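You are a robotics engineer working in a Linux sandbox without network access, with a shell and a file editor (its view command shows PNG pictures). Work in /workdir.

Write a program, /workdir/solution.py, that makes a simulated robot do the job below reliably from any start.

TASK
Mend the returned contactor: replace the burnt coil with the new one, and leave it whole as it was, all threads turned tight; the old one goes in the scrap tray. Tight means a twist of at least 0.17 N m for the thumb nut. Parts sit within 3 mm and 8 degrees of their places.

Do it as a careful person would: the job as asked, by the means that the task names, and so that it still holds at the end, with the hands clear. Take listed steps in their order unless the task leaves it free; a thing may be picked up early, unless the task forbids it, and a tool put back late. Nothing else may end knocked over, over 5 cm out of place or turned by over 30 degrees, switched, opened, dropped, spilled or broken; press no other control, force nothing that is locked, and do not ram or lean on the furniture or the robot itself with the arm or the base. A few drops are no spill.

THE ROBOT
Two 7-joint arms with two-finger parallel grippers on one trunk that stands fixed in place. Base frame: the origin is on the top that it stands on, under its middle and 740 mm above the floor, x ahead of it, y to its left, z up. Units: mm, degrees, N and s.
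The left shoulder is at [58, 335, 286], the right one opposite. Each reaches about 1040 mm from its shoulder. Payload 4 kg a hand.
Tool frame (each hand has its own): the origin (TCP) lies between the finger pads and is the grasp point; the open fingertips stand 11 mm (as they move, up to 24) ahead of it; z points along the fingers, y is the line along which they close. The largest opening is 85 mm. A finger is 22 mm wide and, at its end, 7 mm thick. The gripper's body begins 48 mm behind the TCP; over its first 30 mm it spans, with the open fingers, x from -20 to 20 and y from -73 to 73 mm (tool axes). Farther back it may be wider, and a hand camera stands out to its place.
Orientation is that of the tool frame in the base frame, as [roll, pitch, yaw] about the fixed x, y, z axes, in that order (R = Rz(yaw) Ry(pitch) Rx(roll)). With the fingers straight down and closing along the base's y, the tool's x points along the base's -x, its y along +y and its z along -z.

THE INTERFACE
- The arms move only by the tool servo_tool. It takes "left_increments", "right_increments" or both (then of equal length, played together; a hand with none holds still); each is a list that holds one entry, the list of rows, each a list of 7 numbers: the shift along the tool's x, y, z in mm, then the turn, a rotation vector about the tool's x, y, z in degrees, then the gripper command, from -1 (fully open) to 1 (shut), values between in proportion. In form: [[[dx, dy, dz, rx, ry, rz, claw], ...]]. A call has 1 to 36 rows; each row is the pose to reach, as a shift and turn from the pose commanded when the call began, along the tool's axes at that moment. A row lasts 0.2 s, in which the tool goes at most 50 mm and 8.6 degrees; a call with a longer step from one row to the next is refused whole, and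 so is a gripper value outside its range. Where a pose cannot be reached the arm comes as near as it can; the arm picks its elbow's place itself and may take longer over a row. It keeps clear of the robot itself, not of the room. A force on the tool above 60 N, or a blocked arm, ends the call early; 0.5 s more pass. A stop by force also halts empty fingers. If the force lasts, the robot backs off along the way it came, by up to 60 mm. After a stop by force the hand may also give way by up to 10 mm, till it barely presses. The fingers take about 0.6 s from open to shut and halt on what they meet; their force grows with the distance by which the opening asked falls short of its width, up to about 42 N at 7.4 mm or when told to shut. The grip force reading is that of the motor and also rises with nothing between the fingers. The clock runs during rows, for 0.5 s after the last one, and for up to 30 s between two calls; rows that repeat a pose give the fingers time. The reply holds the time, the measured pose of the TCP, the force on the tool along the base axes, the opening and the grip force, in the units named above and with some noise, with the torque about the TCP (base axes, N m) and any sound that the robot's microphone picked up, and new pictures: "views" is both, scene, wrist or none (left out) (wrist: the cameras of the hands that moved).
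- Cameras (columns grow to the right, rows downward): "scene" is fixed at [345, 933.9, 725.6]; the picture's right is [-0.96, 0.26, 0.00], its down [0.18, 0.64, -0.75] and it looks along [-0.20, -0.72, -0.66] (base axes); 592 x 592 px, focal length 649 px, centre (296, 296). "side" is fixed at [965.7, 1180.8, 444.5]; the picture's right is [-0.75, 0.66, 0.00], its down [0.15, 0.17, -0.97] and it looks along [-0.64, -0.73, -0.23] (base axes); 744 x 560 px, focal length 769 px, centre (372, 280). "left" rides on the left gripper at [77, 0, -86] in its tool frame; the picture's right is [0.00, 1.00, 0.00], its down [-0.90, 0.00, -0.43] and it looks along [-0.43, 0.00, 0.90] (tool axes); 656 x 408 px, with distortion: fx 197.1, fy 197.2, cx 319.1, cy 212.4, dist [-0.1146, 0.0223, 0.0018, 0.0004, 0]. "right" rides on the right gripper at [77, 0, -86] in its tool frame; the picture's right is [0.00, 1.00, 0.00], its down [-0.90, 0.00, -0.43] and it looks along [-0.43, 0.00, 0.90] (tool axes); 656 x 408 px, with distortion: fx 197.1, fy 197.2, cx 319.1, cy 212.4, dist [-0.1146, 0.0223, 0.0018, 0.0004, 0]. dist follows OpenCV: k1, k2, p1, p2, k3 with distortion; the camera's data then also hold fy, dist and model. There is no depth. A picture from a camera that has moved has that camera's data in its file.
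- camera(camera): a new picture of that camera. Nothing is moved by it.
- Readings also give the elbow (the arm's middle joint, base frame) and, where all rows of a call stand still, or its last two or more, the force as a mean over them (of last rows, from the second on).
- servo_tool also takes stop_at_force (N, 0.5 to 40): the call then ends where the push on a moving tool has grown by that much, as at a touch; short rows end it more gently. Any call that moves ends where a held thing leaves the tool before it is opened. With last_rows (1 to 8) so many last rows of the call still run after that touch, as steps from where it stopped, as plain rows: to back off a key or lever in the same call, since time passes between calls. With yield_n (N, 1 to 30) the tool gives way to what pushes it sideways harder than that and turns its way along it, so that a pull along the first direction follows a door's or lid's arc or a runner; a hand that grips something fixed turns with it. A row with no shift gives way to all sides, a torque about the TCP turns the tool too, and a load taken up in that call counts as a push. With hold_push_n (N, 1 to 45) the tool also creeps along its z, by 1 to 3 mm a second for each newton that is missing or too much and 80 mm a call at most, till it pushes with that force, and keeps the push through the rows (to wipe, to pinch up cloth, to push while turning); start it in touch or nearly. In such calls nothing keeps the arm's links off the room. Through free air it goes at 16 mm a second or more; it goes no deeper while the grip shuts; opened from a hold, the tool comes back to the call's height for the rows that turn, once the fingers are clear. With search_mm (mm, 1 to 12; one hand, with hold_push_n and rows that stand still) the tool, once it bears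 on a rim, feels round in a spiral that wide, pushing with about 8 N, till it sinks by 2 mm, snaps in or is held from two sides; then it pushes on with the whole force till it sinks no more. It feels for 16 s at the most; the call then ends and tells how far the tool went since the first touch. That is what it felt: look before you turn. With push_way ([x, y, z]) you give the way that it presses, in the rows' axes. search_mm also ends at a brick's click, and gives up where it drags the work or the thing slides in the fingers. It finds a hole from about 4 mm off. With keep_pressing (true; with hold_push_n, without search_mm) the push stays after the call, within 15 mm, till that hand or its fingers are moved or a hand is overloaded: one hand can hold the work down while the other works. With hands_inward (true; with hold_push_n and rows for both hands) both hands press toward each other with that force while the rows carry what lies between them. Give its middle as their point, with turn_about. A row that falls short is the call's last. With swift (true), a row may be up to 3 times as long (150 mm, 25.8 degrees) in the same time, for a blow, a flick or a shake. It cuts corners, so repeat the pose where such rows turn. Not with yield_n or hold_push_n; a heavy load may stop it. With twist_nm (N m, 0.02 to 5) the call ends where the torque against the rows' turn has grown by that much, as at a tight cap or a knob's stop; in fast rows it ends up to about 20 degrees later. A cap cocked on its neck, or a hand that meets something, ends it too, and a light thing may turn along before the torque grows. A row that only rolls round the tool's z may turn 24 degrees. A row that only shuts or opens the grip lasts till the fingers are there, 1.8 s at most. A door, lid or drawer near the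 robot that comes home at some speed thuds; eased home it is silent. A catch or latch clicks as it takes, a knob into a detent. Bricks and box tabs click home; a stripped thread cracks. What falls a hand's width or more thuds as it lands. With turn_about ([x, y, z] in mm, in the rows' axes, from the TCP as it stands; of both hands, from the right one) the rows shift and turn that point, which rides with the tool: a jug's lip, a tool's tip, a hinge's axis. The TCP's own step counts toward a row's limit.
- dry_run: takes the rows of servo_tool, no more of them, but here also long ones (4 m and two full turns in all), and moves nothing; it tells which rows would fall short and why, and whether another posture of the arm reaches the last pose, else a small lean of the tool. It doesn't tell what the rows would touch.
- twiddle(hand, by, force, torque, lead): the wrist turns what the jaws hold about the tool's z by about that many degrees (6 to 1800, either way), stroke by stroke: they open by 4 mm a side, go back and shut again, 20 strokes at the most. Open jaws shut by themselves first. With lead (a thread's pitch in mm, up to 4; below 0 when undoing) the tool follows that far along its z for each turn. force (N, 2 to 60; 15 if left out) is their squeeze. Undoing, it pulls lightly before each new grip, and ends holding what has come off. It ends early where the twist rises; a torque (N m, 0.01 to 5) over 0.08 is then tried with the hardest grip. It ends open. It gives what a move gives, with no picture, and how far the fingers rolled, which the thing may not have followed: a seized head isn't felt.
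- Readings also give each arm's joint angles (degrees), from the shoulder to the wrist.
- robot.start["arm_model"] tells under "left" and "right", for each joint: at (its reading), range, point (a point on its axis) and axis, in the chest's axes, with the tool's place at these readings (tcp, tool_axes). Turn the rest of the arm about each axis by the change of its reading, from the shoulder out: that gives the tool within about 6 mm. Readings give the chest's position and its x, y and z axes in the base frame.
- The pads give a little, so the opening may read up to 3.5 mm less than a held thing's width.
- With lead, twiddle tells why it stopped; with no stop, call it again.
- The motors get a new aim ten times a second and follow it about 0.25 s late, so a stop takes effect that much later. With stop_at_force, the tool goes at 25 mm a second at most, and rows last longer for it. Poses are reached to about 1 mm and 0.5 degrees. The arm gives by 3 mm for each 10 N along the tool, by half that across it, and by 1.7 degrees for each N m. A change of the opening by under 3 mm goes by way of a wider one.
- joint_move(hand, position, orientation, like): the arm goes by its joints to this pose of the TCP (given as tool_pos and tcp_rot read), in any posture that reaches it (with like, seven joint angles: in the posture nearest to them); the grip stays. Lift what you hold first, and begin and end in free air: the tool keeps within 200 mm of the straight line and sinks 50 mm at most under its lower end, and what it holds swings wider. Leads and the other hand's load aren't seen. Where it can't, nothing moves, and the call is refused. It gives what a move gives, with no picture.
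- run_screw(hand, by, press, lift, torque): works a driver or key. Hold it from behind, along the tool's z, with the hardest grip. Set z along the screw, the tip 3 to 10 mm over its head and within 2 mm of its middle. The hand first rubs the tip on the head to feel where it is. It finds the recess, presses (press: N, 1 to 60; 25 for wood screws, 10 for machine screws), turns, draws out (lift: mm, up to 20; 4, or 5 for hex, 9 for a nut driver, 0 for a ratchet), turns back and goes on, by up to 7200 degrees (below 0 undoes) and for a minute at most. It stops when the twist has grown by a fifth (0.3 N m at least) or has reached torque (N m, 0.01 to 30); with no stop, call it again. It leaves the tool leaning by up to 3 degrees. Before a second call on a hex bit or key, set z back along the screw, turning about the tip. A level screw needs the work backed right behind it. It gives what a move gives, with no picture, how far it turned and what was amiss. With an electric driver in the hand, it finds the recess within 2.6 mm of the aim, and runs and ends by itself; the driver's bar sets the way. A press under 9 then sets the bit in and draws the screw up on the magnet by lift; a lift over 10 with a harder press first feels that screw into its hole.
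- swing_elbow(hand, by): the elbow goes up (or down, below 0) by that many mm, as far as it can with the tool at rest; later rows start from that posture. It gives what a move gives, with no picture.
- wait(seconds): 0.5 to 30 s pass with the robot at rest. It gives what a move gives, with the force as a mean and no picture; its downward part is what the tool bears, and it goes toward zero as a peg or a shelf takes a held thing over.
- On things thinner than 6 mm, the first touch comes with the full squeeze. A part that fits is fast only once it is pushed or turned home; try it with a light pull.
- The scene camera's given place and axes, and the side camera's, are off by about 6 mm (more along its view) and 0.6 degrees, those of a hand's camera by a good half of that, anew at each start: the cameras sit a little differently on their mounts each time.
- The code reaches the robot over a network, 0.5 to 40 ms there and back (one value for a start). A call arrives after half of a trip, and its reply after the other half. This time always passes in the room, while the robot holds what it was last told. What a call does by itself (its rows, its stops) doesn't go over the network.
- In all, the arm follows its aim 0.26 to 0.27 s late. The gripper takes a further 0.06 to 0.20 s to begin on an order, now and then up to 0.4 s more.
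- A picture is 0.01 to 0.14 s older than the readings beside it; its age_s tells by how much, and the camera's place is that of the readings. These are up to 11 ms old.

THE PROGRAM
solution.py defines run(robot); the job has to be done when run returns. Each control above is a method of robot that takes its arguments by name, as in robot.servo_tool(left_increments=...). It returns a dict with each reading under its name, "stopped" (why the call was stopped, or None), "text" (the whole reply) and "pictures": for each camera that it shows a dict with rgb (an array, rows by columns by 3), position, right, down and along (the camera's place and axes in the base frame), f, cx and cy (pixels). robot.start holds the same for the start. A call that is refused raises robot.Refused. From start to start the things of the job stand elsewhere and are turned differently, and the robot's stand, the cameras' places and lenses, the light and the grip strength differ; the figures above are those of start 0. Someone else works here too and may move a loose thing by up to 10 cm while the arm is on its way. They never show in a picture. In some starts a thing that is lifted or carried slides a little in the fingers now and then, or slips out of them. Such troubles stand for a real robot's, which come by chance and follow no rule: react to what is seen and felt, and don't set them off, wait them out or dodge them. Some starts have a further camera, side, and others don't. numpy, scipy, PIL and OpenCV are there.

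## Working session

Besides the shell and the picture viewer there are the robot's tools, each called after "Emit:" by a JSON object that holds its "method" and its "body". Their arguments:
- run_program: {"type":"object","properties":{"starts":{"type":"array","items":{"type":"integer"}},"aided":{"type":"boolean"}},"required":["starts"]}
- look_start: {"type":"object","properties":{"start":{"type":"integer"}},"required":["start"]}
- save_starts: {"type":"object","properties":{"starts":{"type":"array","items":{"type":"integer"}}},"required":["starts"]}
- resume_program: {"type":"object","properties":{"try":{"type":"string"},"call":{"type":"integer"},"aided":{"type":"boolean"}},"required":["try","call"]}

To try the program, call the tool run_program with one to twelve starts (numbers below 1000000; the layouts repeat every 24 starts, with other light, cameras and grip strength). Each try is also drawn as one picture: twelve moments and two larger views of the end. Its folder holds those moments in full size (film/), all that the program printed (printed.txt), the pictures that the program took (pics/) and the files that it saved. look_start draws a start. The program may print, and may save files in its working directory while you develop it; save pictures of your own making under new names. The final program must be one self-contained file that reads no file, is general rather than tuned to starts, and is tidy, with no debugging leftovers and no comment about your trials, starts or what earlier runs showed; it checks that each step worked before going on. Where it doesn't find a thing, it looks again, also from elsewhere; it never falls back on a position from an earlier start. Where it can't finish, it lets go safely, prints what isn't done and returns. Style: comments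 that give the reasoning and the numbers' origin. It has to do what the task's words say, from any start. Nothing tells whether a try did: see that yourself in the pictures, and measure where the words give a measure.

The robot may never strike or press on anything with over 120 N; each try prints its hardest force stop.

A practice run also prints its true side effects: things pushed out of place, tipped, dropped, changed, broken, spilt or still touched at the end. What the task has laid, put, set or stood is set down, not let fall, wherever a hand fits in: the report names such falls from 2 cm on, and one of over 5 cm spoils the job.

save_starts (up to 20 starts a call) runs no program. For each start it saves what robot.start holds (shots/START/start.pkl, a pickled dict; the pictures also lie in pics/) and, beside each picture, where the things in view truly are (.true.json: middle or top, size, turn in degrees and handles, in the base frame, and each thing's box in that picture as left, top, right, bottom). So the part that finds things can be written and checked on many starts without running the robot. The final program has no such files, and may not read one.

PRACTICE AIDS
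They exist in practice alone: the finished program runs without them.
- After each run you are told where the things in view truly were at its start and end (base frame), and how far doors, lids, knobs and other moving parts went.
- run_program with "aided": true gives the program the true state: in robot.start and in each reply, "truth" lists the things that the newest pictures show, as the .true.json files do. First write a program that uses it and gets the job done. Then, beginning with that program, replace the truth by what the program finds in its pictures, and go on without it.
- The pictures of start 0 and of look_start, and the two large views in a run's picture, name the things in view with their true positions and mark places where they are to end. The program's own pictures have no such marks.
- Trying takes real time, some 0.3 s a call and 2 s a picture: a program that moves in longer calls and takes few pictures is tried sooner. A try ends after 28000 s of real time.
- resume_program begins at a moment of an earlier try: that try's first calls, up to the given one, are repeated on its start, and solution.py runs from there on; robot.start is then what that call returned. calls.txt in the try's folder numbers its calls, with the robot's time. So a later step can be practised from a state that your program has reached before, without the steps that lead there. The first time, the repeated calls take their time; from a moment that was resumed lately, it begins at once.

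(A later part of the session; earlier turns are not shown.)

```bash
cd /workdir && ls && wc -l src/*.py && cat build.py && cat src/a_head.py && cat src/b_models.py
```

```text
__pycache__
ana.py
build.py
devlib.py
ed.py
explore_full.py
lg.sh
mm.py
mock.py
montage.py
off.py
pics
runs
shots
solution.py
src
start0
sv.py
t1.py
t10.py
t2.py
t3.py
t4.py
t5.py
t6.py
t7.py
t8.py
t9.py
t_overlay.py
vt.py
    85 src/a_head.py
   187 src/b_models.py
   296 src/c_vision.py
   293 src/d_arm.py
   398 src/e_cell.py
   596 src/f_job.py
    30 src/x_play.py
   213 src/z_dev.py
  2098 total
import sys
parts=['a_head','b_models','c_vision','d_arm','e_cell','f_job']
src=''.join(open(f'/workdir/src/{p}.py').read() for p in parts)
if len(sys.argv)>1 and sys.argv[1]=='dev':
    src+='\n\nDEV='+repr(dict(a.split('=',1) for a in sys.argv[2:]))+'\n'+open('/workdir/src/z_dev.py').read()
compile(src,'solution.py','exec')
open('/workdir/solution.py','w').write(src)
print(len(src.splitlines()),'lines')
import contextlib
import copy
import itertools
from collections import namedtuple

import cv2
import numpy as np
from scipy.spatial import ConvexHull
from scipy.spatial.transform import Rotation

# ---------------------------------------------------------------------------
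# Geometry. Millimetres and degrees throughout; a pose is a 4x4 matrix.
# ---------------------------------------------------------------------------

X, Y, Z = np.eye(3)


def norm(v):
    return np.linalg.norm(v, axis=-1)


def unit(v):
    v = np.asarray(v, float)
    return v / (norm(v)[..., None] + 1e-12)


def wrap(angle):
    return (angle + 180.0) % 360.0 - 180.0


def angle_between(a, b):
    return np.degrees(np.arccos(np.clip(np.sum(unit(a) * unit(b), axis=-1), -1, 1)))


def bearing(v):
    return np.degrees(np.arctan2(v[..., 1], v[..., 0]))


def rot(vector):
    return cv2.Rodrigues(np.radians(np.asarray(vector, float)))[0]


def rotvec(R):
    return Rotation.from_matrix(R).as_rotvec(degrees=True)


def swing(a, b):
    """The shortest rotation that takes the direction a to b."""
    axis = np.cross(a, b)
    if norm(axis) < 1e-9:
        axis = np.cross(a, X if abs(a[0]) < 0.9 else Y)
    return rot(unit(axis) * angle_between(a, b))


def frame(place=(0, 0, 0), R=None):
    T = np.eye(4)
    T[:3, 3] = place
    if R is not None:
        T[:3, :3] = R
    return T


def inv(T):
    return frame(-T[:3, :3].T @ T[:3, 3], T[:3, :3].T)


def apply(T, points):
    return np.asarray(points, float) @ T[:3, :3].T + T[:3, 3]


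def shifted(T, shift):
    return frame(shift) @ T


def turned(T, vector, about):
    R = rot(vector)
    return frame(about - R @ about, R) @ T


def part_of(T, share):
    return frame(T[:3, 3] * share, rot(rotvec(T[:3, :3]) * share))


def tilt_of(T):
    return angle_between(T[:3, 2], Z)


# ---------------------------------------------------------------------------
# What the things look like: boxes and discs of a few materials.
# ---------------------------------------------------------------------------

# Mean and spread of each material's colour, measured against the bench top:
# log brightness, red minus green, yellow minus blue (see View.colour).
COLOURS = {
    'bench': ((0.02, 0.00, 0.00), (0.17, 0.015, 0.022)),
    'shade': ((-0.45, 0.00, 0.00), (0.30, 0.020, 0.030)),
    'grey': ((-0.08, 0.00, 0.00), (0.28, 0.015, 0.022)),
    'white': ((0.05, 0.01, 0.00), (0.25, 0.020, 0.028)),
    'metal': ((-0.25, 0.00, 0.00), (0.35, 0.018, 0.025)),
    'print': ((-0.45, 0.00, 0.00), (0.40, 0.030, 0.040)),
    'steel': ((-0.70, -0.02, -0.06), (0.40, 0.022, 0.032)),
    'slate': ((-0.45, -0.03, -0.08), (0.30, 0.018, 0.030)),
    'black': ((-1.35, 0.00, 0.00), (0.40, 0.035, 0.045)),
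    'soot': ((-1.40, 0.08, 0.07), (0.35, 0.060, 0.060)),
    'hole': ((-1.10, 0.15, 0.20), (0.50, 0.200, 0.250)),
    'brass': ((-0.20, 0.18, 0.50), (0.40, 0.050, 0.120)),
    'yellow': ((-0.25, 0.12, 0.52), (0.30, 0.050, 0.160)),
    'copper': ((-0.70, 0.45, 0.42), (0.35, 0.150, 0.130)),
    'brown': ((-0.80, 0.27, 0.22), (0.35, 0.090, 0.080)),
    'red': ((-0.70, 0.80, 0.42), (0.42, 0.230, 0.130)),
    'blue': ((-0.50, -0.27, -0.56), (0.22, 0.070, 0.110)),
}
MATERIALS = list(COLOURS)
MEAN, SPREAD = (np.array([COLOURS[m][k] for m in MATERIALS], np.float32) for k in (0, 1))
CORNERS = np.array(list(itertools.product((-1, 1), repeat=3)), float)


def box(material, x, y, z, mirror=''):
    """Ranges are (from, to), or a full width about zero. Mirrored copies by axis name."""
    lo, hi = np.array([(-r / 2, r / 2) if np.isscalar(r) else r for r in (x, y, z)], float).T
    signs = itertools.product(*[(1, -1) if axis in mirror else (1,) for axis in 'xyz'])
    return [(material, False, (lo + hi) / 2 * s, (hi - lo) / 2) for s in signs]


def disc(material, x, y, diameter, z, mirror=''):
    r = diameter / 2
    return [(material, True, mid, half)
            for _, _, mid, half in box(material, (x - r, x + r), (y - r, y + r), z, mirror)]


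class Shape:
    def __init__(self, *groups):
        self.solids = [solid for group in groups for solid in group]
        self.material = np.array([MATERIALS.index(s[0]) for s in self.solids])
        self.round, self.mid, self.half = (np.array([s[k] for s in self.solids]) for k in (1, 2, 3))
        turn = np.radians(np.arange(0, 360, 15))
        rims = np.vstack([np.c_[np.cos(turn), np.sin(turn), np.full(len(turn), z)] for z in (-1, 1)])
        points = np.vstack([mid + half * (rims if is_round else CORNERS)
                            for _, is_round, mid, half in self.solids])
        self.hull = points[ConvexHull(points).vertices]
        self.centre = (points.min(0) + points.max(0)) / 2
        self.size = np.ptp(points, axis=0)
        self.radius = norm(points - self.centre).max()

    def at(self, place):
        """The solids, moved, to build a larger shape from."""
        return [(m, is_round, mid + place, half) for m, is_round, mid, half in self.solids]

    def cast(self, eye, rays):
        """For each ray: the distance to the surface, the solid, and the axis of the face met."""
        o = (np.asarray(eye).reshape(1, -1, 3) - self.mid[:, None]).astype(np.float32)
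        d = np.where(np.abs(rays) < 1e-7, 1e-7, rays).astype(np.float32)
        half = self.half.astype(np.float32)
        near, far = [], []
        for k in range(3):
            middle, width = -o[..., k] / d[:, k], half[:, k, None] / np.abs(d[:, k])
            near.append(middle - width)
            far.append(middle + width)
        for i in np.flatnonzero(self.round):
            a = d[:, 0] ** 2 + d[:, 1] ** 2
            middle = -(o[i, :, 0] * d[:, 0] + o[i, :, 1] * d[:, 1]) / a
            miss = (o[i, :, 0] * d[:, 1] - o[i, :, 1] * d[:, 0]) ** 2 / a
            chord = (half[i, 0] ** 2 - miss) / a
            width = np.sign(chord) * np.sqrt(np.abs(chord))
            near[0][i] = near[1][i] = middle - width
            far[0][i] = far[1][i] = middle + width
        enter = np.maximum(np.maximum(near[0], near[1]), near[2])
        leave = np.minimum(np.minimum(far[0], far[1]), far[2])
        enter[(enter > leave) | (enter < 0)] = np.inf
        solid, ray = enter.argmin(0), np.arange(len(d))
        return enter[solid, ray], solid, np.argmax([n[solid, ray] for n in near], axis=0)

    def outline(self, eye, spacing):
        """Points on all edges, with their directions and solids. Some will be hidden."""
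        parts = []

        def line(i, mid, half):
            n = int(2 * norm(half) / spacing + 0.3)
            t = (2 * np.arange(n) + 1)[:, None] / max(n, 1) - 1
            parts.append(np.c_[mid + 0.9 * t * half, np.tile(unit(half), (n, 1)), np.full(n, i)])

        for i, (_, is_round, mid, half) in enumerate(self.solids):
            facing = np.where(eye > mid, 1.0, -1.0)
            # A printed patch has no thickness to speak of: only its near face counts.
            ends = [(facing[k],) if half[k] < 0.3 else (-1, 1) for k in range(3)]
            if is_round:
                turn = np.linspace(0, 2 * np.pi, max(6, int(2 * np.pi * half[0] / spacing)), endpoint=False)
                out = np.c_[np.cos(turn), np.sin(turn), 0 * turn]
                for end in ends[2]:
                    parts.append(np.c_[mid + (out + end * Z) * half, np.cross(Z, out), np.full(len(out), i)])
                toward = (eye - mid) * (1, 1, 0)
                aside = np.degrees(np.arccos(min(1.0, half[0] / (norm(toward) + 1e-9))))
                for side in (-1, 1):
                    line(i, mid + half[0] * rot(side * aside * Z) @ unit(toward), half * Z)
            else:
                for k in range(3):
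                    for corner in itertools.product(*[(0,) if j == k else ends[j] for j in range(3)]):
                        line(i, mid + half * corner, half * np.eye(3)[k])
        table = np.vstack(parts)
        return table[:, :3], table[:, 3:6], table[:, 6].astype(int)

    def distance(self, points):
        """From points in the shape's frame to its surface; below zero inside."""
        d = np.abs(points[..., None, :] - self.mid)
        gap = d - self.half
        gap[..., self.round, 0] = norm(d[..., self.round, :2]) - self.half[self.round, 0]
        gap[..., self.round, 1] = -np.inf
        return (norm(np.maximum(gap, 0)) + np.minimum(gap.max(-1), 0)).min(-1)


def coil(flange, winding, terminal, *label):
    return Shape(box(flange, 36, 42, (0, 3)), box(winding, 34, 40, (3, 28)), box(flange, 36, 42, (28, 31)),
                 box('hole', 15.2, 15.2, (-0.05, 31.05)), box(terminal, 27, (-24, -20), (20, 30)), *label)


# Measured in close pictures. Each part's origin is the middle of its underside, x runs along
# the contactor, and -y is its front, where the jig's label asks for the coil's terminals.
JIG = Shape(box('slate', 160, 110, (0, 10)), box('yellow', 84, (-53, -42), (10, 10.4)),
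            box('metal', 88, (29, 37.5), (10, 17), 'y'), box('metal', (44.7, 53.5), 56, (10, 17), 'x'))
HOUSING = Shape(box('black', 88, 56, (10, 15)), box('black', (27, 44), 56, (15, 56), 'x'),
                box('black', (27, 40.4), 49, (56, 63), 'x'), disc('metal', 34, 0, 6, (63, 114), 'x'),
                box('yellow', 42, (-27.5, -23), (15, 20)), box('steel', 51.4, 14, (15, 25)),
                box('steel', 13, 14, (25, 45)), box('steel', (19.5, 25.7), 14, (25, 45), 'x'))
NEW_COIL = coil('white', 'copper', 'yellow', box('grey', 27, (-20.2, -20), (5, 20)))
BURNT_COIL = coil('brown', 'soot', 'brown')
ARMATURE = Shape(box('steel', 51.4, 14, (19.5, 27)), box('steel', (19.5, 25.7), 14, (0, 19.5), 'x'),
                 box('steel', 13, 14, (0, 19.5)), disc('print', 0, 0, 24, (6.5, 19.5)),
                 box('red', 17, 45.6, (27, 32)), box('red', 10.2, 39.6, (32, 42.2)))
HEAD = Shape(box('grey', 88, 56, (38, 46)), box('grey', 88, (25, 28), (0, 38), 'y'),
             box('grey', (41, 44), 50, (0, 38), 'x'), box('shade', 82, 50, (1, 38)),
             box('red', 10, 18, (46, 46.2)), disc('hole', 34, 0, 7.5, (46, 46.05), 'x'),
             box('brass', (15, 29), (27.9, 28.05), (20.5, 34), 'xy'), box('brass', 14, (27.9, 28.05), (20.5, 34), 'y'),
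             box('hole', (17.7, 26.3), (28, 28.1), (22, 30), 'xy'), box('hole', 8.6, (28, 28.1), (22, 30), 'y'),
             box('print', 46, (27.9, 28.05), (3, 15), 'y'))
NUT = Shape(disc('brass', 0, 0, 14, (0, 6)), disc('brass', 0, 0, 24.7, (6, 17)),
            disc('hole', 0, 0, 6.4, (-0.05, 17.05)))
TRAY = Shape(box('red', 150, 120, (0, 4)), box('red', 150, (56, 60), (4, 30), 'y'),
             box('red', (71, 75), 112, (4, 30), 'x'))
BOARD = Shape(box('blue', 120, 130, (0, 8)))
# The leaflet leans back on a stand. Its frame lies in the sheet; the patches are its drawings.
LEAFLET = Shape(box('white', 420, (0, 297), (-3, 0)), box('grey', (56, 189), (24, 108), (0, 0.1)),
                disc('brass', 73, 66, 37, (0, 0.2)), disc('brass', 171, 66, 37, (0, 0.2)),
                box('red', (114.5, 129.5), (52, 80), (0, 0.2)), box('black', (-72, 17), (20, 62), (0, 0.1)),
                disc('brass', -54, 119, 21, (0, 0.2)), disc('brass', -6, 101, 21, (0, 0.2)),
                disc('brass', -120, 127, 23, (0, 0.2)), box('black', (-194, -120), (155, 195), (0, 0.1)))
LEAFLET_PANEL = Shape(LEAFLET.solids[1:5])
LEAFLET_LEAN = rot(62 * X)
# The pads of the open gripper in the tool frame, as a calibrated hand camera shows them.
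PADS = Shape(box('print', (-11.8, 12), (43.5, 49.1), (-26.5, 11.6), 'y'))


def fingertip(opening):
    """How far the fingertips stand ahead of the TCP: they swing on links 57 mm long."""
    return min(24.0, np.sqrt(57.15 ** 2 - (opening / 2 - 5.1) ** 2) - 32.2)


def finger_shape(opening):
    """The gripper as its own camera sees it, a little too large, to tell what it hides."""
    inner, tip = opening / 2, fingertip(opening)
    return Shape(box('black', 25, (inner - 1, inner + 9), (tip - 45, tip + 1.5), 'y'),
                 box('black', 24, (inner + 9, inner + 18), (tip - 45, tip - 4), 'y'),
                 box('black', 42, (0.6 * inner - 2, inner + 40), (-70, tip - 38), 'y'),
                 box('black', 50, 170, (-110, -46)))


class Thing:
    def __init__(self, name, shape, pose=None):
        self.name, self.shape, self.pose = name, shape, pose

    @property
    def centre(self):
        return apply(self.pose, self.shape.centre)
```

```bash
cd /workdir && cat src/d_arm.py
```

```text
# ---------------------------------------------------------------------------
# The arms: reach, clearance and motion.
# ---------------------------------------------------------------------------

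UPPER_ARM, FOREARM, HAND = 421.0, 314.0, 309.5    # link lengths, from the arm model
MAX_TILT = 55                                     # beyond this the hand's body meets the bench
SQUEEZE = 12                                      # asked below a part's width: the full grip force


class Mishap(Exception):
    """A step went wrong in a way that a fresh look and another try may put right."""


class Stuck(Exception):
    """The job cannot be finished."""


def down(heading):
    """Fingers straight down, with the camera (the tool's x) toward that bearing."""
    return rot(heading * Z) @ np.diag([1.0, -1.0, -1.0])


def backed(tool, distance):
    return tool @ frame(-distance * Z)


def rod(start, end, radius):
    """A link of the robot as a thing."""
    start, length = np.asarray(start, float), norm(np.subtract(end, start))
    shape = Shape(disc('grey', 0, 0, 2 * radius, (0, length)))
    return Thing('robot', shape, frame(start, swing(Z, unit(end - start))))


# The stand between the arms: foot, clamp and leaning pole, measured in the room's pictures.
STAND = [rod((0, 0, 0), (0, 0, 70), 50), rod((-95, 0, 100), (80, 0, 100), 36), rod((0, 0, 70), (-175, 0, 900), 28)]


def hand_spheres(opening):
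    """Rows of x, y, z and radius that enclose the hand, in the tool frame."""
    inner, tip = opening / 2, fingertip(opening)
    half = [(x, inner + 3.5, tip - z, 3.7) for x in (-7.3, 0, 7.3) for z in (3.7, 11, 20, 30)]
    half += [(x, inner + 10, tip - z, 5.5) for x in (-5, 5) for z in (11, 22, 34)]
    half += [(0, inner + 12, tip - 50, 17), (0, 30 + 0.6 * inner, -55, 19), (0, 45, -78, 21), (0, 16, -68, 21),
             (22, 22, -100, 22), (-22, 22, -100, 22), (65, 25, -152, 25)]
    body = [(83, 0, -100, 25), (60, 0, -115, 18), (-45, 0, -96, 25)] + [(0, 0, -z, 47) for z in range(124, 320, 31)]
    return np.vstack([half, np.array(half) * (1, -1, 1, 1), body])


def load_spheres(shape):
    """Spheres that fill a held part's bounding box, in its own frame."""
    radius = 6.0
    ticks = [np.linspace(-h, h, int(h / 5) + 2) for h in shape.size / 2 - radius]
    points = shape.centre + np.array(list(itertools.product(*ticks)))
    points = points[shape.distance(points) < 2]
    return np.c_[points, np.full(len(points), radius)]


def gaps(points, radii, things):
    """For each row of spheres, the least distance to any of the things."""
    least = np.full(len(points), 200.0)
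    for thing in things:
        local, shape = apply(inv(thing.pose), points), thing.shape
        gap = norm(np.maximum(np.abs(local - shape.centre) - shape.size / 2, 0)) - radii
        close = gap < 25
        gap[close] = shape.distance(local[close]) - np.broadcast_to(radii, gap.shape)[close]
        least = np.minimum(least, gap.min(-1))
    return least


class Arm:
    def __init__(self, cell, name):
        self.cell, self.name, self.camera = cell, name, Camera()
        base, shoulder = self.joint_points()[:2]
        self.shoulder = np.r_[base[:2], shoulder[2]]
        self.column = rod(self.shoulder * (1, 1, 0), self.shoulder + 50 * Z, 48)
        self.aim, self.opening = self.pose, 85.0
        self.lens = apply(inv(self.pose), cell.robot.start['pictures'][name]['position'])
        self.held = self.hold = None    # the part in the fingers, and its pose in the tool frame

    def reading(self, key):
        return np.array(self.cell.reply[f'{self.name}_{key}'], float)

    @property
    def pose(self):
        return frame(self.reading('tool_pos'),
                     Rotation.from_euler('xyz', self.reading('tcp_rot'), degrees=True).as_matrix())

    def joint_points(self):
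        start = self.cell.robot.start
        model, T = start['arm_model'][self.name], frame(start['chest position'], np.transpose(start['chest axes']))
        points = []
        for point, axis, at, now in zip(model['point'], model['axis'], model['at'], self.reading('joint angles')):
            points.append(apply(T, point))
            T = T @ turned(np.eye(4), unit(axis) * (now - at), np.array(point))
        return points

    def links(self):
        """The moving links as they stand now, without the fingers."""
        _, shoulder, _, elbow, _, wrist, _ = self.joint_points()
        over = 45 * unit(elbow - shoulder)
        palm, camera, behind = apply(self.pose, [(0, 0, -80), (108, 0, -115), (-70, 0, -115)])
        return [rod(shoulder, elbow + over, 55), rod(elbow, wrist + 40 * unit(wrist - elbow), 50),
                rod(wrist, palm, 50), rod(camera, behind, 45)]

    def fingers(self):
        return Thing('robot', finger_shape(self.reading('grip_width')), self.pose)

    # -- what the arm can do ------------------------------------------------

    def posture(self, tools):
        """Elbow, wrist, last joint's angle and room to the joint limits, with the elbow kept up."""
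        x, z = tools[:, :3, 0], tools[:, :3, 2]
        wrist = tools[:, :3, 3] - HAND * z
        line = wrist - self.shoulder
        span, side = norm(line), unit(np.cross(Z, line))
        lift = np.arccos(np.clip((UPPER_ARM ** 2 + span ** 2 - FOREARM ** 2) / (2 * UPPER_ARM * span), -1, 1))[:, None]
        elbow = self.shoulder + UPPER_ARM * (np.cos(lift) * unit(line) + np.sin(lift) * np.cross(unit(line), side))
        forearm = unit(wrist - elbow)
        hinge, bend = unit(np.cross(forearm, z)), angle_between(forearm, z)
        roll = np.degrees(np.arctan2(np.sum(x * hinge, -1), np.sum(x * np.cross(z, hinge), -1)))
        tilt = angle_between(z, -Z)
        # The elbow's range allows a span of 243 to 735 mm, the wrist bends by 117 degrees at most,
        # and a nearly straight wrist would have to spin to follow a tilt.
        room = np.min([(span - 250) / 3, (728 - span) / 3, 112 - bend, bend - np.minimum(tilt + 2, 15),
                       125 - angle_between(hinge, side), 168 - np.abs(roll), 170 - np.abs(bearing(line)),
                       (MAX_TILT - tilt) * 5, (norm(line[:, :2]) - 170) / 3], axis=0)
        return elbow, wrist, roll, room

    def spheres(self, tools, opening, load=None):
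        local = hand_spheres(opening) if load is None else np.vstack([hand_spheres(opening), load])
        return local[:, :3] @ tools[:, :3, :3].transpose(0, 2, 1) + tools[:, None, :3, 3], local[:, 3]

    def link_spheres(self, tools):
        elbow, wrist, _, _ = self.posture(tools)
        t = np.linspace(0.15, 1, 7)[:, None]
        return np.hstack([a[:, None] + t * (b - a)[:, None] for a, b in ((elbow, wrist), (self.shoulder[None], elbow))]), 50.0

    def clearance(self, tools, opening, things, load=None, bench=True):
        """The least gap between the arm at each tool pose and the bench, the stand or the things."""
        fixed = [*STAND, *things, self.other.column]
        points, radii = self.spheres(tools, opening, load)
        gap = np.minimum(gaps(points, radii, [*fixed, self.column]), gaps(*self.link_spheres(tools), fixed))
        return np.minimum(gap, (points[..., 2] - radii).min(1)) if bench else gap

    @property
    def other(self):
        return next(arm for arm in self.cell.arms if arm is not self)

    def polar(self, tool):
        """Bearing and distance from the shoulder, height, tilt and roll. Moving evenly in these
        keeps the hand off its own column and the last joint inside its range."""
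        line = tool[:3, 3] - self.shoulder * (1, 1, 0)
        R = rot(-bearing(line) * Z) @ tool[:3, :3]
        lean = swing(-Z, R[:, 2])
        roll = bearing(lean.T @ R[:, 0])
        roll += 360 * np.round((self.posture(tool[None])[2][0] - roll) / 360)
        return np.array([bearing(line), norm(line[:2]), line[2], *rotvec(lean)[:2], roll])

    def from_polar(self, polar):
        turn, distance, height, lean_x, lean_y, roll = polar
        return frame(self.shoulder * (1, 1, 0), rot(turn * Z)) @ frame((distance, 0, height),
                                                                     rot((lean_x, lean_y, 0)) @ down(roll))

    def leg(self, a, b, stride, turn, eased=False):
        """Tool poses from polar a to b, at most stride mm and turn degrees apart."""
        d = b - a
        length = norm([np.radians(d[0]) * max(a[1], b[1]), d[1], d[2]])
        angle = abs(d[0] + d[5]) + norm(d[3:5]) + abs(d[0]) * np.radians(max(norm(a[3:5]), norm(b[3:5])))
        speeds = np.ones(int(max(length / stride, angle / turn)) + 1)
        if eased:
            speeds = np.r_[0.3, 0.7, speeds[1:], 0.7, 0.3]
        return [self.from_polar(a + d * s) for s in np.cumsum(speeds) / speeds.sum()]

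    def route(self, goal):
        """Polar waypoints to the goal: straight, else as low over things as will do, else round them."""
        things = [*self.cell.things_but(self.held), *self.other.links(), self.other.fingers()]
        load = None
        if self.held:
            load = load_spheres(self.held.shape)
            load[:, :3] = apply(self.hold, load[:, :3])
        opening = max(self.opening, self.reading('grip_width'))
        ends = np.array([self.aim, goal])
        slack, end_gaps = min(0, self.posture(ends)[3].min()) - 3, self.clearance(ends, opening, things, load)

        def free(a, b):
            tools = np.array([self.from_polar(a), *self.leg(a, b, 12, 6)])
            _, _, roll, room = self.posture(tools)
            if room.min() < slack or np.abs(np.diff(roll)).max() > 45:
                return False
            # Near either end the way may be as tight as that end is.
            off = norm(tools[:, None, :3, 3] - ends[:, :3, 3]) + angle_between(tools[:, None, :3, 0], ends[:, :3, 0]) / 2
            needed = np.minimum(14, (np.minimum(end_gaps, 14) - 2 + off / 25).min(1))
            return (self.clearance(tools, opening, things, load) >= needed).all()

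        def raised(polar, height):
            return np.r_[polar[:2], max(polar[2], height), polar[3:]]

        a, b = self.polar(self.aim), self.polar(goal)
        heights = [h for h in (0, 110, 150, 190, 240, 310, 380) if h == 0 or h > min(a[2], b[2])]
        ways = [[a, b]] * bool(abs(a[2] - b[2]) < 30 or norm(ends[0, :2, 3] - ends[1, :2, 3]) < 30)
        ways += [[a, raised(a, h or b[2]), raised(b, h or a[2]), b] for h in heights]
        chance = np.random.default_rng(1)
        for k in range(150):
            mix, height = chance.random(6), chance.choice(heights)
            via = a + mix * (b - a) + chance.normal(size=6) * (10, 70, 0, 0, 0, 50) * (0.3 + k / 100)
            via[3:5] *= chance.random() < 0.5
            ways.append([a, raised(a, height * (k % 2)), raised(via, height), raised(b, height * (k % 4 < 2)), b])
        for way in ways:
            legs = [(p, q) for p, q in zip(way, way[1:]) if np.abs(p - q).max() > 1e-3]
            if all(free(p, q) for p, q in legs):
                return legs
        return None

    # -- moving -------------------------------------------------------------

    def send(self, rows, **options):
        """One servo call. Returns why it stopped early, or None."""
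        rows = np.array(rows, float)
        self.aim = self.aim @ frame(rows[-1, :3], rot(rows[-1, 3:6]))
        self.opening = rows[-1, 6]
        rows[:, 6] = np.clip(1 - 2 * rows[:, 6] / 85, -1, 1)
        reply = self.cell.call('servo_tool', **{f'{self.name}_increments': [rows.tolist()]}, **options)
        short = any('out of reach' in key for key in reply)
        if reply['stopped'] or short or 'hold_push_n' in options:
            self.aim = self.pose
        if self.held:
            # Empty fingers close to the opening asked, which is well under the part's width.
            if self.reading('grip_width') < self.opening + SQUEEZE / 3:
                self.held.sure, self.held = False, None
                raise Mishap('a part slipped out of the fingers')
            self.held.pose = self.pose @ self.hold
        if short:
            self.raise_elbow()
            raise Mishap(f'the {self.name} arm fell short of a pose')
        return reply['stopped']

    def follow(self, tools, **options):
        while tools:
            steps = [inv(self.aim) @ tool for tool in tools[:36]]
            rows = [[*step[:3, 3], *rotvec(step[:3, :3]), self.opening] for step in steps]
            # Rotation vectors wrap at half a turn, so a call ends before that.
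            rows = list(itertools.takewhile(lambda row: norm(row[3:6]) < 150, rows))
            stopped = self.send(rows, **options)
            if stopped:
                return stopped
            tools = tools[len(rows):]
        return None

    def elbow_drift(self):
        return norm(self.reading('elbow') - self.posture(self.pose[None])[0][0])

    def raise_elbow(self, allowed=20):
        """The servo lets the elbow wander as the hand turns; planning counts on it being up."""
        if self.elbow_drift() > allowed:
            self.cell.call('swing_elbow', hand=self.name, by=300)
            self.aim = self.pose

    def travel(self, goal, right_of_way=True):
        if right_of_way:
            self.cell.make_way(self, [goal])
        self.raise_elbow(allowed=90)
        legs = self.route(goal)
        if legs is None:
            raise Mishap(f'the {self.name} arm has no free way')
        tools = [tool for a, b in legs for tool in self.leg(a, b, 42, 7.8, eased=True)]
        if self.follow(tools + [goal]):
            raise Mishap(f'the {self.name} arm was stopped on its way')

    def slide(self, goal, stride, force=None):
        """Moves straight, stride mm a row. With a force (N), stops at a touch and says so."""
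        start, step = self.aim, inv(self.aim) @ goal
        count = int(max(norm(step[:3, 3]) / stride, norm(rotvec(step[:3, :3])) / 5)) + 1
        tools = [start @ part_of(step, s) for s in np.arange(1, count + 1) / count]
        if self.follow(tools, **({'stop_at_force': force} if force else {})):
            return True
        # Each pose is missed by up to 1 mm at random, but a miss that persists is an error of the aim.
        self.aim = self.aim @ part_of(inv(self.aim) @ self.pose, 0.3)
        return False

    def set_fingers(self, opening):
        self.send([[0, 0, 0, 0, 0, 0, min(opening, 85)]] * 2)
        return float(self.reading('grip_width'))

    def look(self):
        picture = self.cell.robot.camera(camera=self.name)['pictures'][self.name]
        near = [self.fingers(), self.other.fingers(), *self.other.links(), *self.cell.fixtures()]
        if self.held:
            near.append(Thing('held', self.held.shape, self.pose @ self.hold))
        # The camera's given place and the tool's reading differ by a millimetre. The tool's counts,
        # since what is seen is to be reached with it.
        return View({**picture, 'position': apply(self.pose, self.lens)}, self.camera, near)
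```

```bash
cd /workdir && cat src/e_cell.py
```

```text
# ---------------------------------------------------------------------------
# The work cell: where everything is, and how it is found.
# ---------------------------------------------------------------------------

SEEN = 0.5    # the least quality (see Cell.quality) at which a thing counts as recognised


def resting_attitudes(shape):
    """One rotation for each face of the hull that the shape can lie on, upright first."""
    hull, attitudes = ConvexHull(shape.hull), [np.eye(3)]
    for corners, plane in zip(shape.hull[hull.simplices], hull.equations):
        sides = np.roll(corners, 1, axis=0) - corners
        inside = np.cross(unit(sides), shape.centre - corners) @ plane[:3]
        if min(-inside.min(), inside.max()) < 1 and all(angle_between(-R[2], plane[:3]) > 12 for R in attitudes):
            attitudes.append(swing(plane[:3], -Z))
    return attitudes


class Item(Thing):
    """A thing that can be searched for. symmetry is the turn about z that leaves it looking the same."""

    def __init__(self, name, shape, telltales, symmetry=360):
        super().__init__(name, shape)
        self.telltales, self.symmetry, self.sure = telltales, symmetry, False
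        self.faces = self.attitudes = [np.eye(3)]

    def settled(self, R):
        """The rotation in which it comes to rest when let go in R."""
        face = max(self.faces, key=lambda face: face[2] @ R[2])
        return swing(R @ face[2], Z) @ R

    def headings(self, attitudes, step=15):
        """The attitudes turned every way about the vertical, without those that look alike."""
        return [rot(yaw * Z) @ R for R in attitudes
                for yaw in range(0, self.symmetry if abs(R[2, 2]) > 0.99 else 360, step)]


class Part(Item):
    """A part of the contactor.

    seat: its place in the housing. entry: how far above the seat it meets the first tight spot.
    grip: the TCP in its frame when it is held for fitting, across y.
    pinches: (axis, point) for the lines across which the fingers can hold it."""

    def __init__(self, name, shape, telltales, symmetry, seat, entry, grip, pinches):
        super().__init__(name, shape, telltales, symmetry)
        self.seat, self.entry, self.grip, self.pinches = frame(seat), entry, grip, pinches
        self.fitted = self.seat    # its pose in the housing, or None while it is out
        self.faces = resting_attitudes(shape)
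        self.attitudes = self.distinct(self.faces)

    def distinct(self, attitudes):
        """Without those that differ only by a turn that the part's symmetry hides."""
        turns = np.array([rot(turn * Z) for turn in range(0, 360, self.symmetry)])
        kept = []
        for R in attitudes:
            if all(angle_between(turns @ R[2], other[2]).min() > 16 for other in kept):
                kept.append(R)
        return kept


def make_coil(name, shape, telltales):
    return Part(name, shape, telltales, 360, (0, 0, 25), 20, (0, -1.5, 33),
                [(Y, (0, -1.5, 21)), (X, (0, 0, 15.5)), (Z, (0, 0, 15.5))])


def make_nut(side):
    return Part('thumb nut', NUT, {'brass': 1}, 30, (34 * side, 0, 102), 12, (0, 0, 27.5), [(Y, (0, 0, 11.5))])


class Cell:
    def __init__(self, robot):
        self.robot, self.reply = robot, dict(robot.start)
        self.arms = [Arm(self, 'left'), Arm(self, 'right')]
        self.worker = None    # the arm that works on the contactor
        self.jig, self.housing = Thing('jig', JIG), Thing('housing', HOUSING)
        self.tray = Item('scrap tray', TRAY, {'red': 1}, 180)
        self.board = Item('board', BOARD, {'blue': 1}, 180)
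        self.leaflet = Thing('leaflet', LEAFLET)
        self.burnt_coil = make_coil('burnt coil', BURNT_COIL, {'brown': 1})
        self.new_coil = make_coil('new coil', NEW_COIL, {'copper': 1, 'yellow': 0.3})
        self.new_coil.fitted = None
        self.armature = Part('armature', ARMATURE, {'red': 1, 'steel': 0.3}, 180, (0, 0, 49), 14, (0, 0, 40),
                             [(Y, (0, 0, 29.5)), (X, (0, 0, 16)), (Z, (0, 0, 21.1))])
        self.head = Part('head', HEAD, {'red': 2, 'brass': 2, 'black': 0.3}, 180, (0, 0, 56), 20, (0, 0, 36),
                         [(Y, (0, 0, 23)), (Z, (0, 0, 23))])
        self.nuts = [make_nut(1), make_nut(-1)]
        self.parts = [*self.nuts, self.head, self.armature, self.burnt_coil, self.new_coil]
        self.overview = []    # the pictures of the first look round

    def call(self, control, **arguments):
        reply = getattr(self.robot, control)(**arguments)
        self.reply.update(reply)
        return reply

    def things_but(self, *skipped):
        """The things whose place is known, without those in a hand."""
        skipped += tuple(arm.held for arm in self.arms)
        return [thing for thing in (self.jig, self.housing, self.tray, self.board, self.leaflet, *self.parts)
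                if thing.pose is not None and thing not in skipped]

    def fixtures(self):
        return [*STAND, *(arm.column for arm in self.arms)]

    def contactor(self):
        return [self.jig, self.housing, *(part for part in self.parts if part.fitted is not None)]

    def assembly(self, *base):
        """The housing with the parts now in it, as one rigid thing."""
        shape = Shape(HOUSING.solids, *base, *(part.shape.at(part.fitted[:3, 3]) for part in self.contactor()[2:]))
        item = Item('contactor', shape, {'yellow': 1, 'brass': 1})
        item.pose = self.housing.pose
        return item

    def place_housing(self, pose):
        self.housing.pose = pose
        for part in self.contactor()[2:]:
            part.pose = pose @ part.fitted

    def room_view(self, picture):
        robot = [thing for arm in self.arms for thing in (*arm.links(), arm.fingers())]
        return View(picture, Camera(), robot + self.fixtures())

    # -- keeping the arms apart -----------------------------------------------

    def make_way(self, arm, goals):
        """Sends the other arm off if it stands where this one is going."""
        other = arm.other
        tools = np.array([tool for goal in goals for tool in arm.leg(arm.polar(arm.aim), arm.polar(goal), 60, 45)])
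        tools = np.vstack([tools, shifted(tools, 100 * Z)])
        hand, links = arm.spheres(tools, 85), arm.link_spheres(tools)
        if min(gaps(*spheres, [*other.links(), other.fingers()]).min() for spheres in (hand, links)) > 30:
            return
        busy = np.vstack([hand[0][:, hand[1] > 24].reshape(-1, 3), links[0].reshape(-1, 3)])
        now = other.polar(other.aim)
        polars = [np.array([turn, distance, 380, 0, 0, 0]) for turn in range(-160, 161, 20) for distance in (270, 380)]
        rests = np.array([other.from_polar(polar) for polar in polars])
        points = np.hstack([other.spheres(rests, 85)[0][:, -10:], other.link_spheres(rests)[0][:, :10]])
        room = np.array([norm(p[:, None] - busy).min() - 100 for p in points])
        cost = -np.minimum(room, 90) + 0.2 * np.abs(np.array(polars)[:, 0] - now[0])
        # What stands behind the leaflet is unknown, so the arm does not go there.
        behind = apply(inv(self.jig.pose), rests[:, :3, 3])[:, 1] > 330
        cost[behind | (other.clearance(rests, 85, self.things_but()) < 25)] = np.inf
        for best in np.argsort(cost)[:5]:
            if np.isfinite(cost[best]) and other.route(rests[best]) is not None:
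                if norm(rests[best, :3, 3] - other.aim[:3, 3]) > 10:
                    other.travel(rests[best], right_of_way=False)
                return

    # -- looking ----------------------------------------------------------------

    def viewpoints(self, arm, point, height, count):
        """Tool poses from which the arm's camera sees the point from differing sides, and their cost."""
        outward = unit((point - arm.shoulder) * (1, 1, 0))
        options = list(itertools.product(range(0, 360, 30), (0, -70, 70, -140, 140, -250), (0, 45, 100)))
        tools = np.array([frame(point + shift * outward + (height + rise) * Z, down(heading))
                          for heading, shift, rise in options])
        eyes = tools[:, :3, 3] + tools[:, :3, :3] @ arm.lens
        sight = np.einsum('nij,ni->nj', tools[:, :3, :3], unit(point - eyes))
        # The camera looks 25 degrees inward; from 35 on, the fingers come into its picture.
        inward, aside = np.degrees(np.arctan2(-sight[:, 0], sight[:, 2])), np.abs(sight[:, 1])
        good = (inward > -8) & (inward < 33) & (aside < 0.65) & (arm.posture(tools)[3] > 0)
        good[good] = arm.clearance(tools[good], 85, self.things_but()) > 16
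        lines = point + np.linspace(0.05, 1, 12)[:, None] * (eyes - point)[:, None]
        good &= gaps(lines, 0, self.fixtures()) > 8
        cost = norm(eyes - point) / 6 + angle_between(tools[:, :3, 0], arm.aim[:3, 0]) / 30
        chosen = []
        while good.any() and len(chosen) < count:
            apart = np.min([angle_between(eyes - point, eyes[i] - point) for i in chosen] or [0], axis=0)
            chosen.append(np.argmin(np.where(good, cost - np.minimum(apart, 40), np.inf)))
            good &= norm(eyes - eyes[chosen[-1]]) > 50
        return tools[chosen], cost[chosen].sum() + 100 * (count - len(chosen))

    def look_at(self, point, height, count, arms=None):
        """Pictures of a point from several sides, by the arm that sees it best."""
        arms = arms or [arm for arm in self.arms if arm.held] or self.arms
        offers = [(*self.viewpoints(arm, point, height, count), arm) for arm in arms]
        tools, _, arm = min(offers, key=lambda offer: offer[1] + 20 * (offer[2] is not self.worker))
        if not arm.held and arm.opening < 85:
            arm.set_fingers(85)
        tools = sorted(tools, key=lambda tool: arm.polar(tool)[5], reverse=bool(arm.polar(arm.aim)[5] > 0))
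        views = []
        for tool in tools:
            self.make_way(arm, [tool])
            if arm.route(tool) is not None:
                arm.travel(tool)
                views.append(arm.look())
        return views

    def quality(self, thing, views, others=None):
        edges, colours = agreement(thing, views, self.things_but(thing) if others is None else others)
        return edges + 0.5 * colours

    def supports(self, item, centre, radius):
        """The heights of the surfaces near a point."""
        heights = [0]
        for thing, height in ((self.tray, 4), (self.board, 8), (self.jig, 10)):
            if thing is not item and thing.pose is not None:
                if thing.shape.distance(apply(inv(thing.pose), centre * (1, 1, 0))) < radius:
                    heights.append(height)
        return heights

    def recognise(self, item, views, centre, radius, others):
        """The best pose of the item near centre, and its quality."""
        trial, shape = Thing(item.name, item.shape), item.shape
        loose = isinstance(item, Part)
        supports = self.supports(item, centre, radius) if loose else [0]

        def refined(pose, spread=FREE if loose else LEVEL):
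            trial.pose = pose
            fit(trial, views, others, spread)
            return self.quality(trial, views, others), trial.pose

        def best_of(attitudes, heights, count):
            poses, _ = propose(shape, attitudes, views, others, centre, radius, heights, count)
            return max(map(refined, poses), key=lambda result: result[0])

        results = [best_of(item.headings(item.attitudes), supports, 6 if loose else 2)]
        if loose and results[0][0] < SEEN + 0.2:
            # It may lean on something, or lie askew in the housing.
            tilts = item.distinct([swing(unit(d), Z) for d in itertools.product((-1, -0.4, 0, 0.4, 1), repeat=3)
                                   if max(map(abs, d)) == 1])
            inside = HOUSING.distance(apply(inv(self.housing.pose), centre * (1, 1, 0) + 15 * Z)) < 25
            results.append(best_of(item.headings(tilts, 24), range(0, 110 if inside else 25, 5), 8))
        score, pose = max(results, key=lambda result: result[0])
        if item is self.new_coil:
            # Only the colours of its terminals and label tell it from the same coil turned over.
            turns = [refined(pose @ turned(np.eye(4), 180 * axis, 15.5 * Z))[1] for axis in (0 * X, X, Y, Z)]
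            pose = max(turns, key=lambda turn: np.dot(agreement(Thing('', shape, turn), views, others), (0.3, 1)))

        # A part that seems to lie nearly flat on a known surface most likely does so exactly.
        R = item.settled(pose[:3, :3])
        flat = turned(pose, rotvec(R @ pose[:3, :3].T), apply(pose, shape.centre))
        above = min(apply(flat, shape.hull)[:, 2].min() - np.array(supports), key=abs)
        if loose and angle_between(R[2], pose[2, :3]) < 9 and abs(above) < 4:
            flat_score, flat = refined(shifted(flat, -above * Z), LEVEL)
            if flat_score > score - 0.06:
                pose = flat
        return pose, score

    def examine(self, item, point, others):
        """Has a close look at a place, and takes the item's pose from it if it is there."""
        top = max(item.shape.radius, 40)
        views = self.look_at(point, top + 35, 3 if isinstance(item, Part) else 2)
        if not views:
            return False
        pose, score = self.recognise(item, views, point, 35, others)
        if score > SEEN:
            item.pose, item.sure = pose, True
        return score > SEEN

    def candidates(self, item, views, others, centre, radius):
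        """Poses in which wide pictures seem to show the item, the likeliest first, with scores."""
        shape, found = item.shape, []
        height = 90 if item.name == 'contactor' and self.head.fitted is not None else 15
        for seed in seeds(item.telltales, min(shape.radius, 45 if height > 15 else 90), height, views, others, centre, radius)[:6]:
            poses, score = propose(shape, item.headings(item.attitudes, 20), views, others, seed,
                                   max(25, 0.6 * shape.radius), [0], 1)
            found.append((score, poses[0]))
        return sorted(found, key=lambda candidate: -candidate[0])

    def search(self, item, others=None):
        """Finds an item: where it was last seen, then in widening circles round that place."""
        others = self.things_but(item) if others is None else others
        origin = (self.housing if item.pose is None else item).centre * (1, 1, 0)
        rings = [(0, 0)] + [(d, turn) for d in (240, 450) for turn in (0, 180, 270, 60, 120, 225, 315)]
        for distance, turn in rings:
            place = origin + self.jig.pose[:3, :3] @ rot(turn * Z) @ (distance * X)
            if apply(inv(self.jig.pose), place)[1] > 300:
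                continue
            views = self.look_at(place, 220, 2)
            if distance == 0:
                views.append(self.room_view(self.robot.camera(camera='scene')['pictures']['scene']))
            if not views:
                continue
            found = self.candidates(item, views, others, place, 400)
            points = [apply(pose, item.shape.centre) for score, pose in found[:3] if score > 0.25 * max(found[0][0], 1)]
            if isinstance(item, Part) and distance == 0 and norm(origin - self.housing.centre * (1, 1, 0)) < 200:
                points.insert(min(1, len(points)), self.housing.centre + 10 * Z)    # it may have fallen back in
            if any(self.examine(item, point, others) for point in points):
                return
        raise Stuck(f'the {item.name} is nowhere to be seen')

    def locate(self, part):
        """Makes sure of a part's pose, and of whether it sits in the housing."""
        part.fitted = None
        self.search(part)
        local = inv(self.housing.pose) @ part.pose
        off = local[:3, 3] - part.seat[:3, 3]
        if norm(off[:2]) < 3 and -3 < off[2] < 9 and tilt_of(local) < 6:
            part.fitted = local

    def confirm(self, item, views):
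        """Corrects the pose of a thing that should be about where it was. Returns how far it was off."""
        before, others = item.pose, self.things_but(item)
        fit(item, views, others, LEVEL)
        moved = norm(apply(before, item.shape.centre) - item.centre)
        if self.quality(item, views, others) < SEEN or moved > 8:
            item.pose, item.sure = before, False
            raise Mishap(f'the {item.name} is not where it was')
        return moved

    def track_contactor(self, views):
        """The jig is loose on the bench and the housing has play in it, so both are measured anew."""
        others = self.things_but(*self.contactor())
        whole = self.assembly(JIG.solids)
        fit(whole, views, others, LEVEL, (8, 5, 3))
        if self.quality(whole, views, others) < 0.8 * SEEN:
            whole.pose = self.housing.pose
            self.search(whole, others)
            self.jig.pose = whole.pose
            self.place_housing(whole.pose)
            raise Mishap('the contactor has been moved')
        self.jig.pose = whole.pose
        self.place_housing(whole.pose)
        top = self.assembly()
        fit(top, views, [self.jig, *others], (1, 1, 0.01, 0.01, 0.01, 1), (3, 2, 2))
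        self.place_housing(top.pose)
        fit(self.jig, views, self.things_but(self.jig), LEVEL, (2, 2))

    # -- the first look round -----------------------------------------------------

    def survey(self):
        """Finds the contactor and what stands round it, and calibrates the hand cameras."""
        views = self.overview
        views += [self.room_view(picture) for name, picture in self.robot.start['pictures'].items()
                  if name in ('scene', 'side')]
        whole = self.assembly(JIG.solids)
        # 370 mm is above everything on the bench. The second round looks from other bearings.
        for turn in (0, -40, 40):
            for arm in self.arms:
                start = arm.polar(arm.aim)
                for roll in np.array([110, 0, -110]) * np.copysign(1, start[5]):
                    tool = arm.from_polar([start[0] + turn * (1 + (turn > 0)), 370, 370, 0, 0, roll])
                    if arm.route(tool) is not None:
                        arm.travel(tool, right_of_way=False)
                        views.append(arm.look())
                        # The pads are in every picture, and tell where the camera sits on the hand.
                        bare = copy.copy(views[-1])
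                        bare.near = []
                        fit(Thing('pads', PADS, arm.pose), [bare], [], FIXED, (10, 6, 3, 2), calibrate=0.05)
            found = self.candidates(whole, views, [], np.array([250.0, 100, 0]), 700)
            if found and found[0][0] > 2:
                break
        else:
            raise Stuck('the contactor is nowhere to be seen')
        whole.pose = found[0][1]
        fit(whole, views, [], LEVEL)
        self.jig.pose = whole.pose
        self.place_housing(whole.pose)

        above = np.array([self.housing.pose @ frame((x, 0, z), down(0)) for x in (-34, 34) for z in (58, 200)])
        self.worker = max(self.arms, key=lambda arm: -np.abs(norm(above[:, :2, 3] - arm.shoulder[:2]) - 480).max())
        self.find_surroundings()
        views += self.look_at(self.housing.centre, 270, 3, [self.worker])
        self.find_surroundings()

        close = self.look_at(self.housing.centre + 30 * Z, 75, 4, [self.worker])
        whole, others = self.assembly(JIG.solids), self.things_but(*self.contactor())
        fit(whole, close, others, LEVEL, (8, 5, 3))
        self.place_housing(whole.pose)
        self.jig.pose = whole.pose
        for _ in range(2):
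            self.track_contactor(close)
            top = self.assembly()
            fit(top, close, [self.jig, *others], LEVEL, (3, 2), calibrate=0.5)
            self.place_housing(top.pose)
            fit(self.jig, close, self.things_but(self.jig), LEVEL, (3, 2), calibrate=0.5)
        views += close
        for part in self.contactor()[2:]:
            part.sure = True

    def find_surroundings(self):
        """The leaflet, the tray, the board and the new coil, as far as the wide pictures show them."""
        views, middle = self.overview, self.housing.centre
        others, options = self.things_but(self.leaflet), []
        for seed in seeds({'brass': 1}, 60, 58, views, others, middle, 520)[:5]:
            attitudes = [rot(yaw * Z) @ LEAFLET_LEAN for yaw in range(0, 360, 15)]
            # The panel's lower edge is 24 mm up the sheet.
            poses, _ = propose(LEAFLET_PANEL, attitudes, views, others, seed, 70, [24 * LEAFLET_LEAN[2, 1]], 1)
            trial = Thing('leaflet', LEAFLET, poses[0])
            fit(trial, views, others, LEVEL, (6, 4, 2))
            options.append((self.quality(trial, views, others), trial.pose))
        score, pose = max(options, key=lambda option: option[0], default=(0, None))
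        self.leaflet.pose = pose if score > 0.6 * SEEN else None
        for item in (self.tray, self.board, self.new_coil):
            others = self.things_but(item)
            found = self.candidates(item, views, others, middle, 620)
            item.pose = found[0][1] if found and found[0][0] > 1 else None
            if item.pose is not None and item is not self.new_coil:
                turns = []
                for turn in (0, 90):    # the board is nearly square
                    item.pose = turned(found[0][1], turn * Z, apply(found[0][1], item.shape.centre))
                    fit(item, views, others, LEVEL)
                    turns.append((self.quality(item, views, others), item.pose))
                item.pose = max(turns, key=lambda option: option[0])[1]
```

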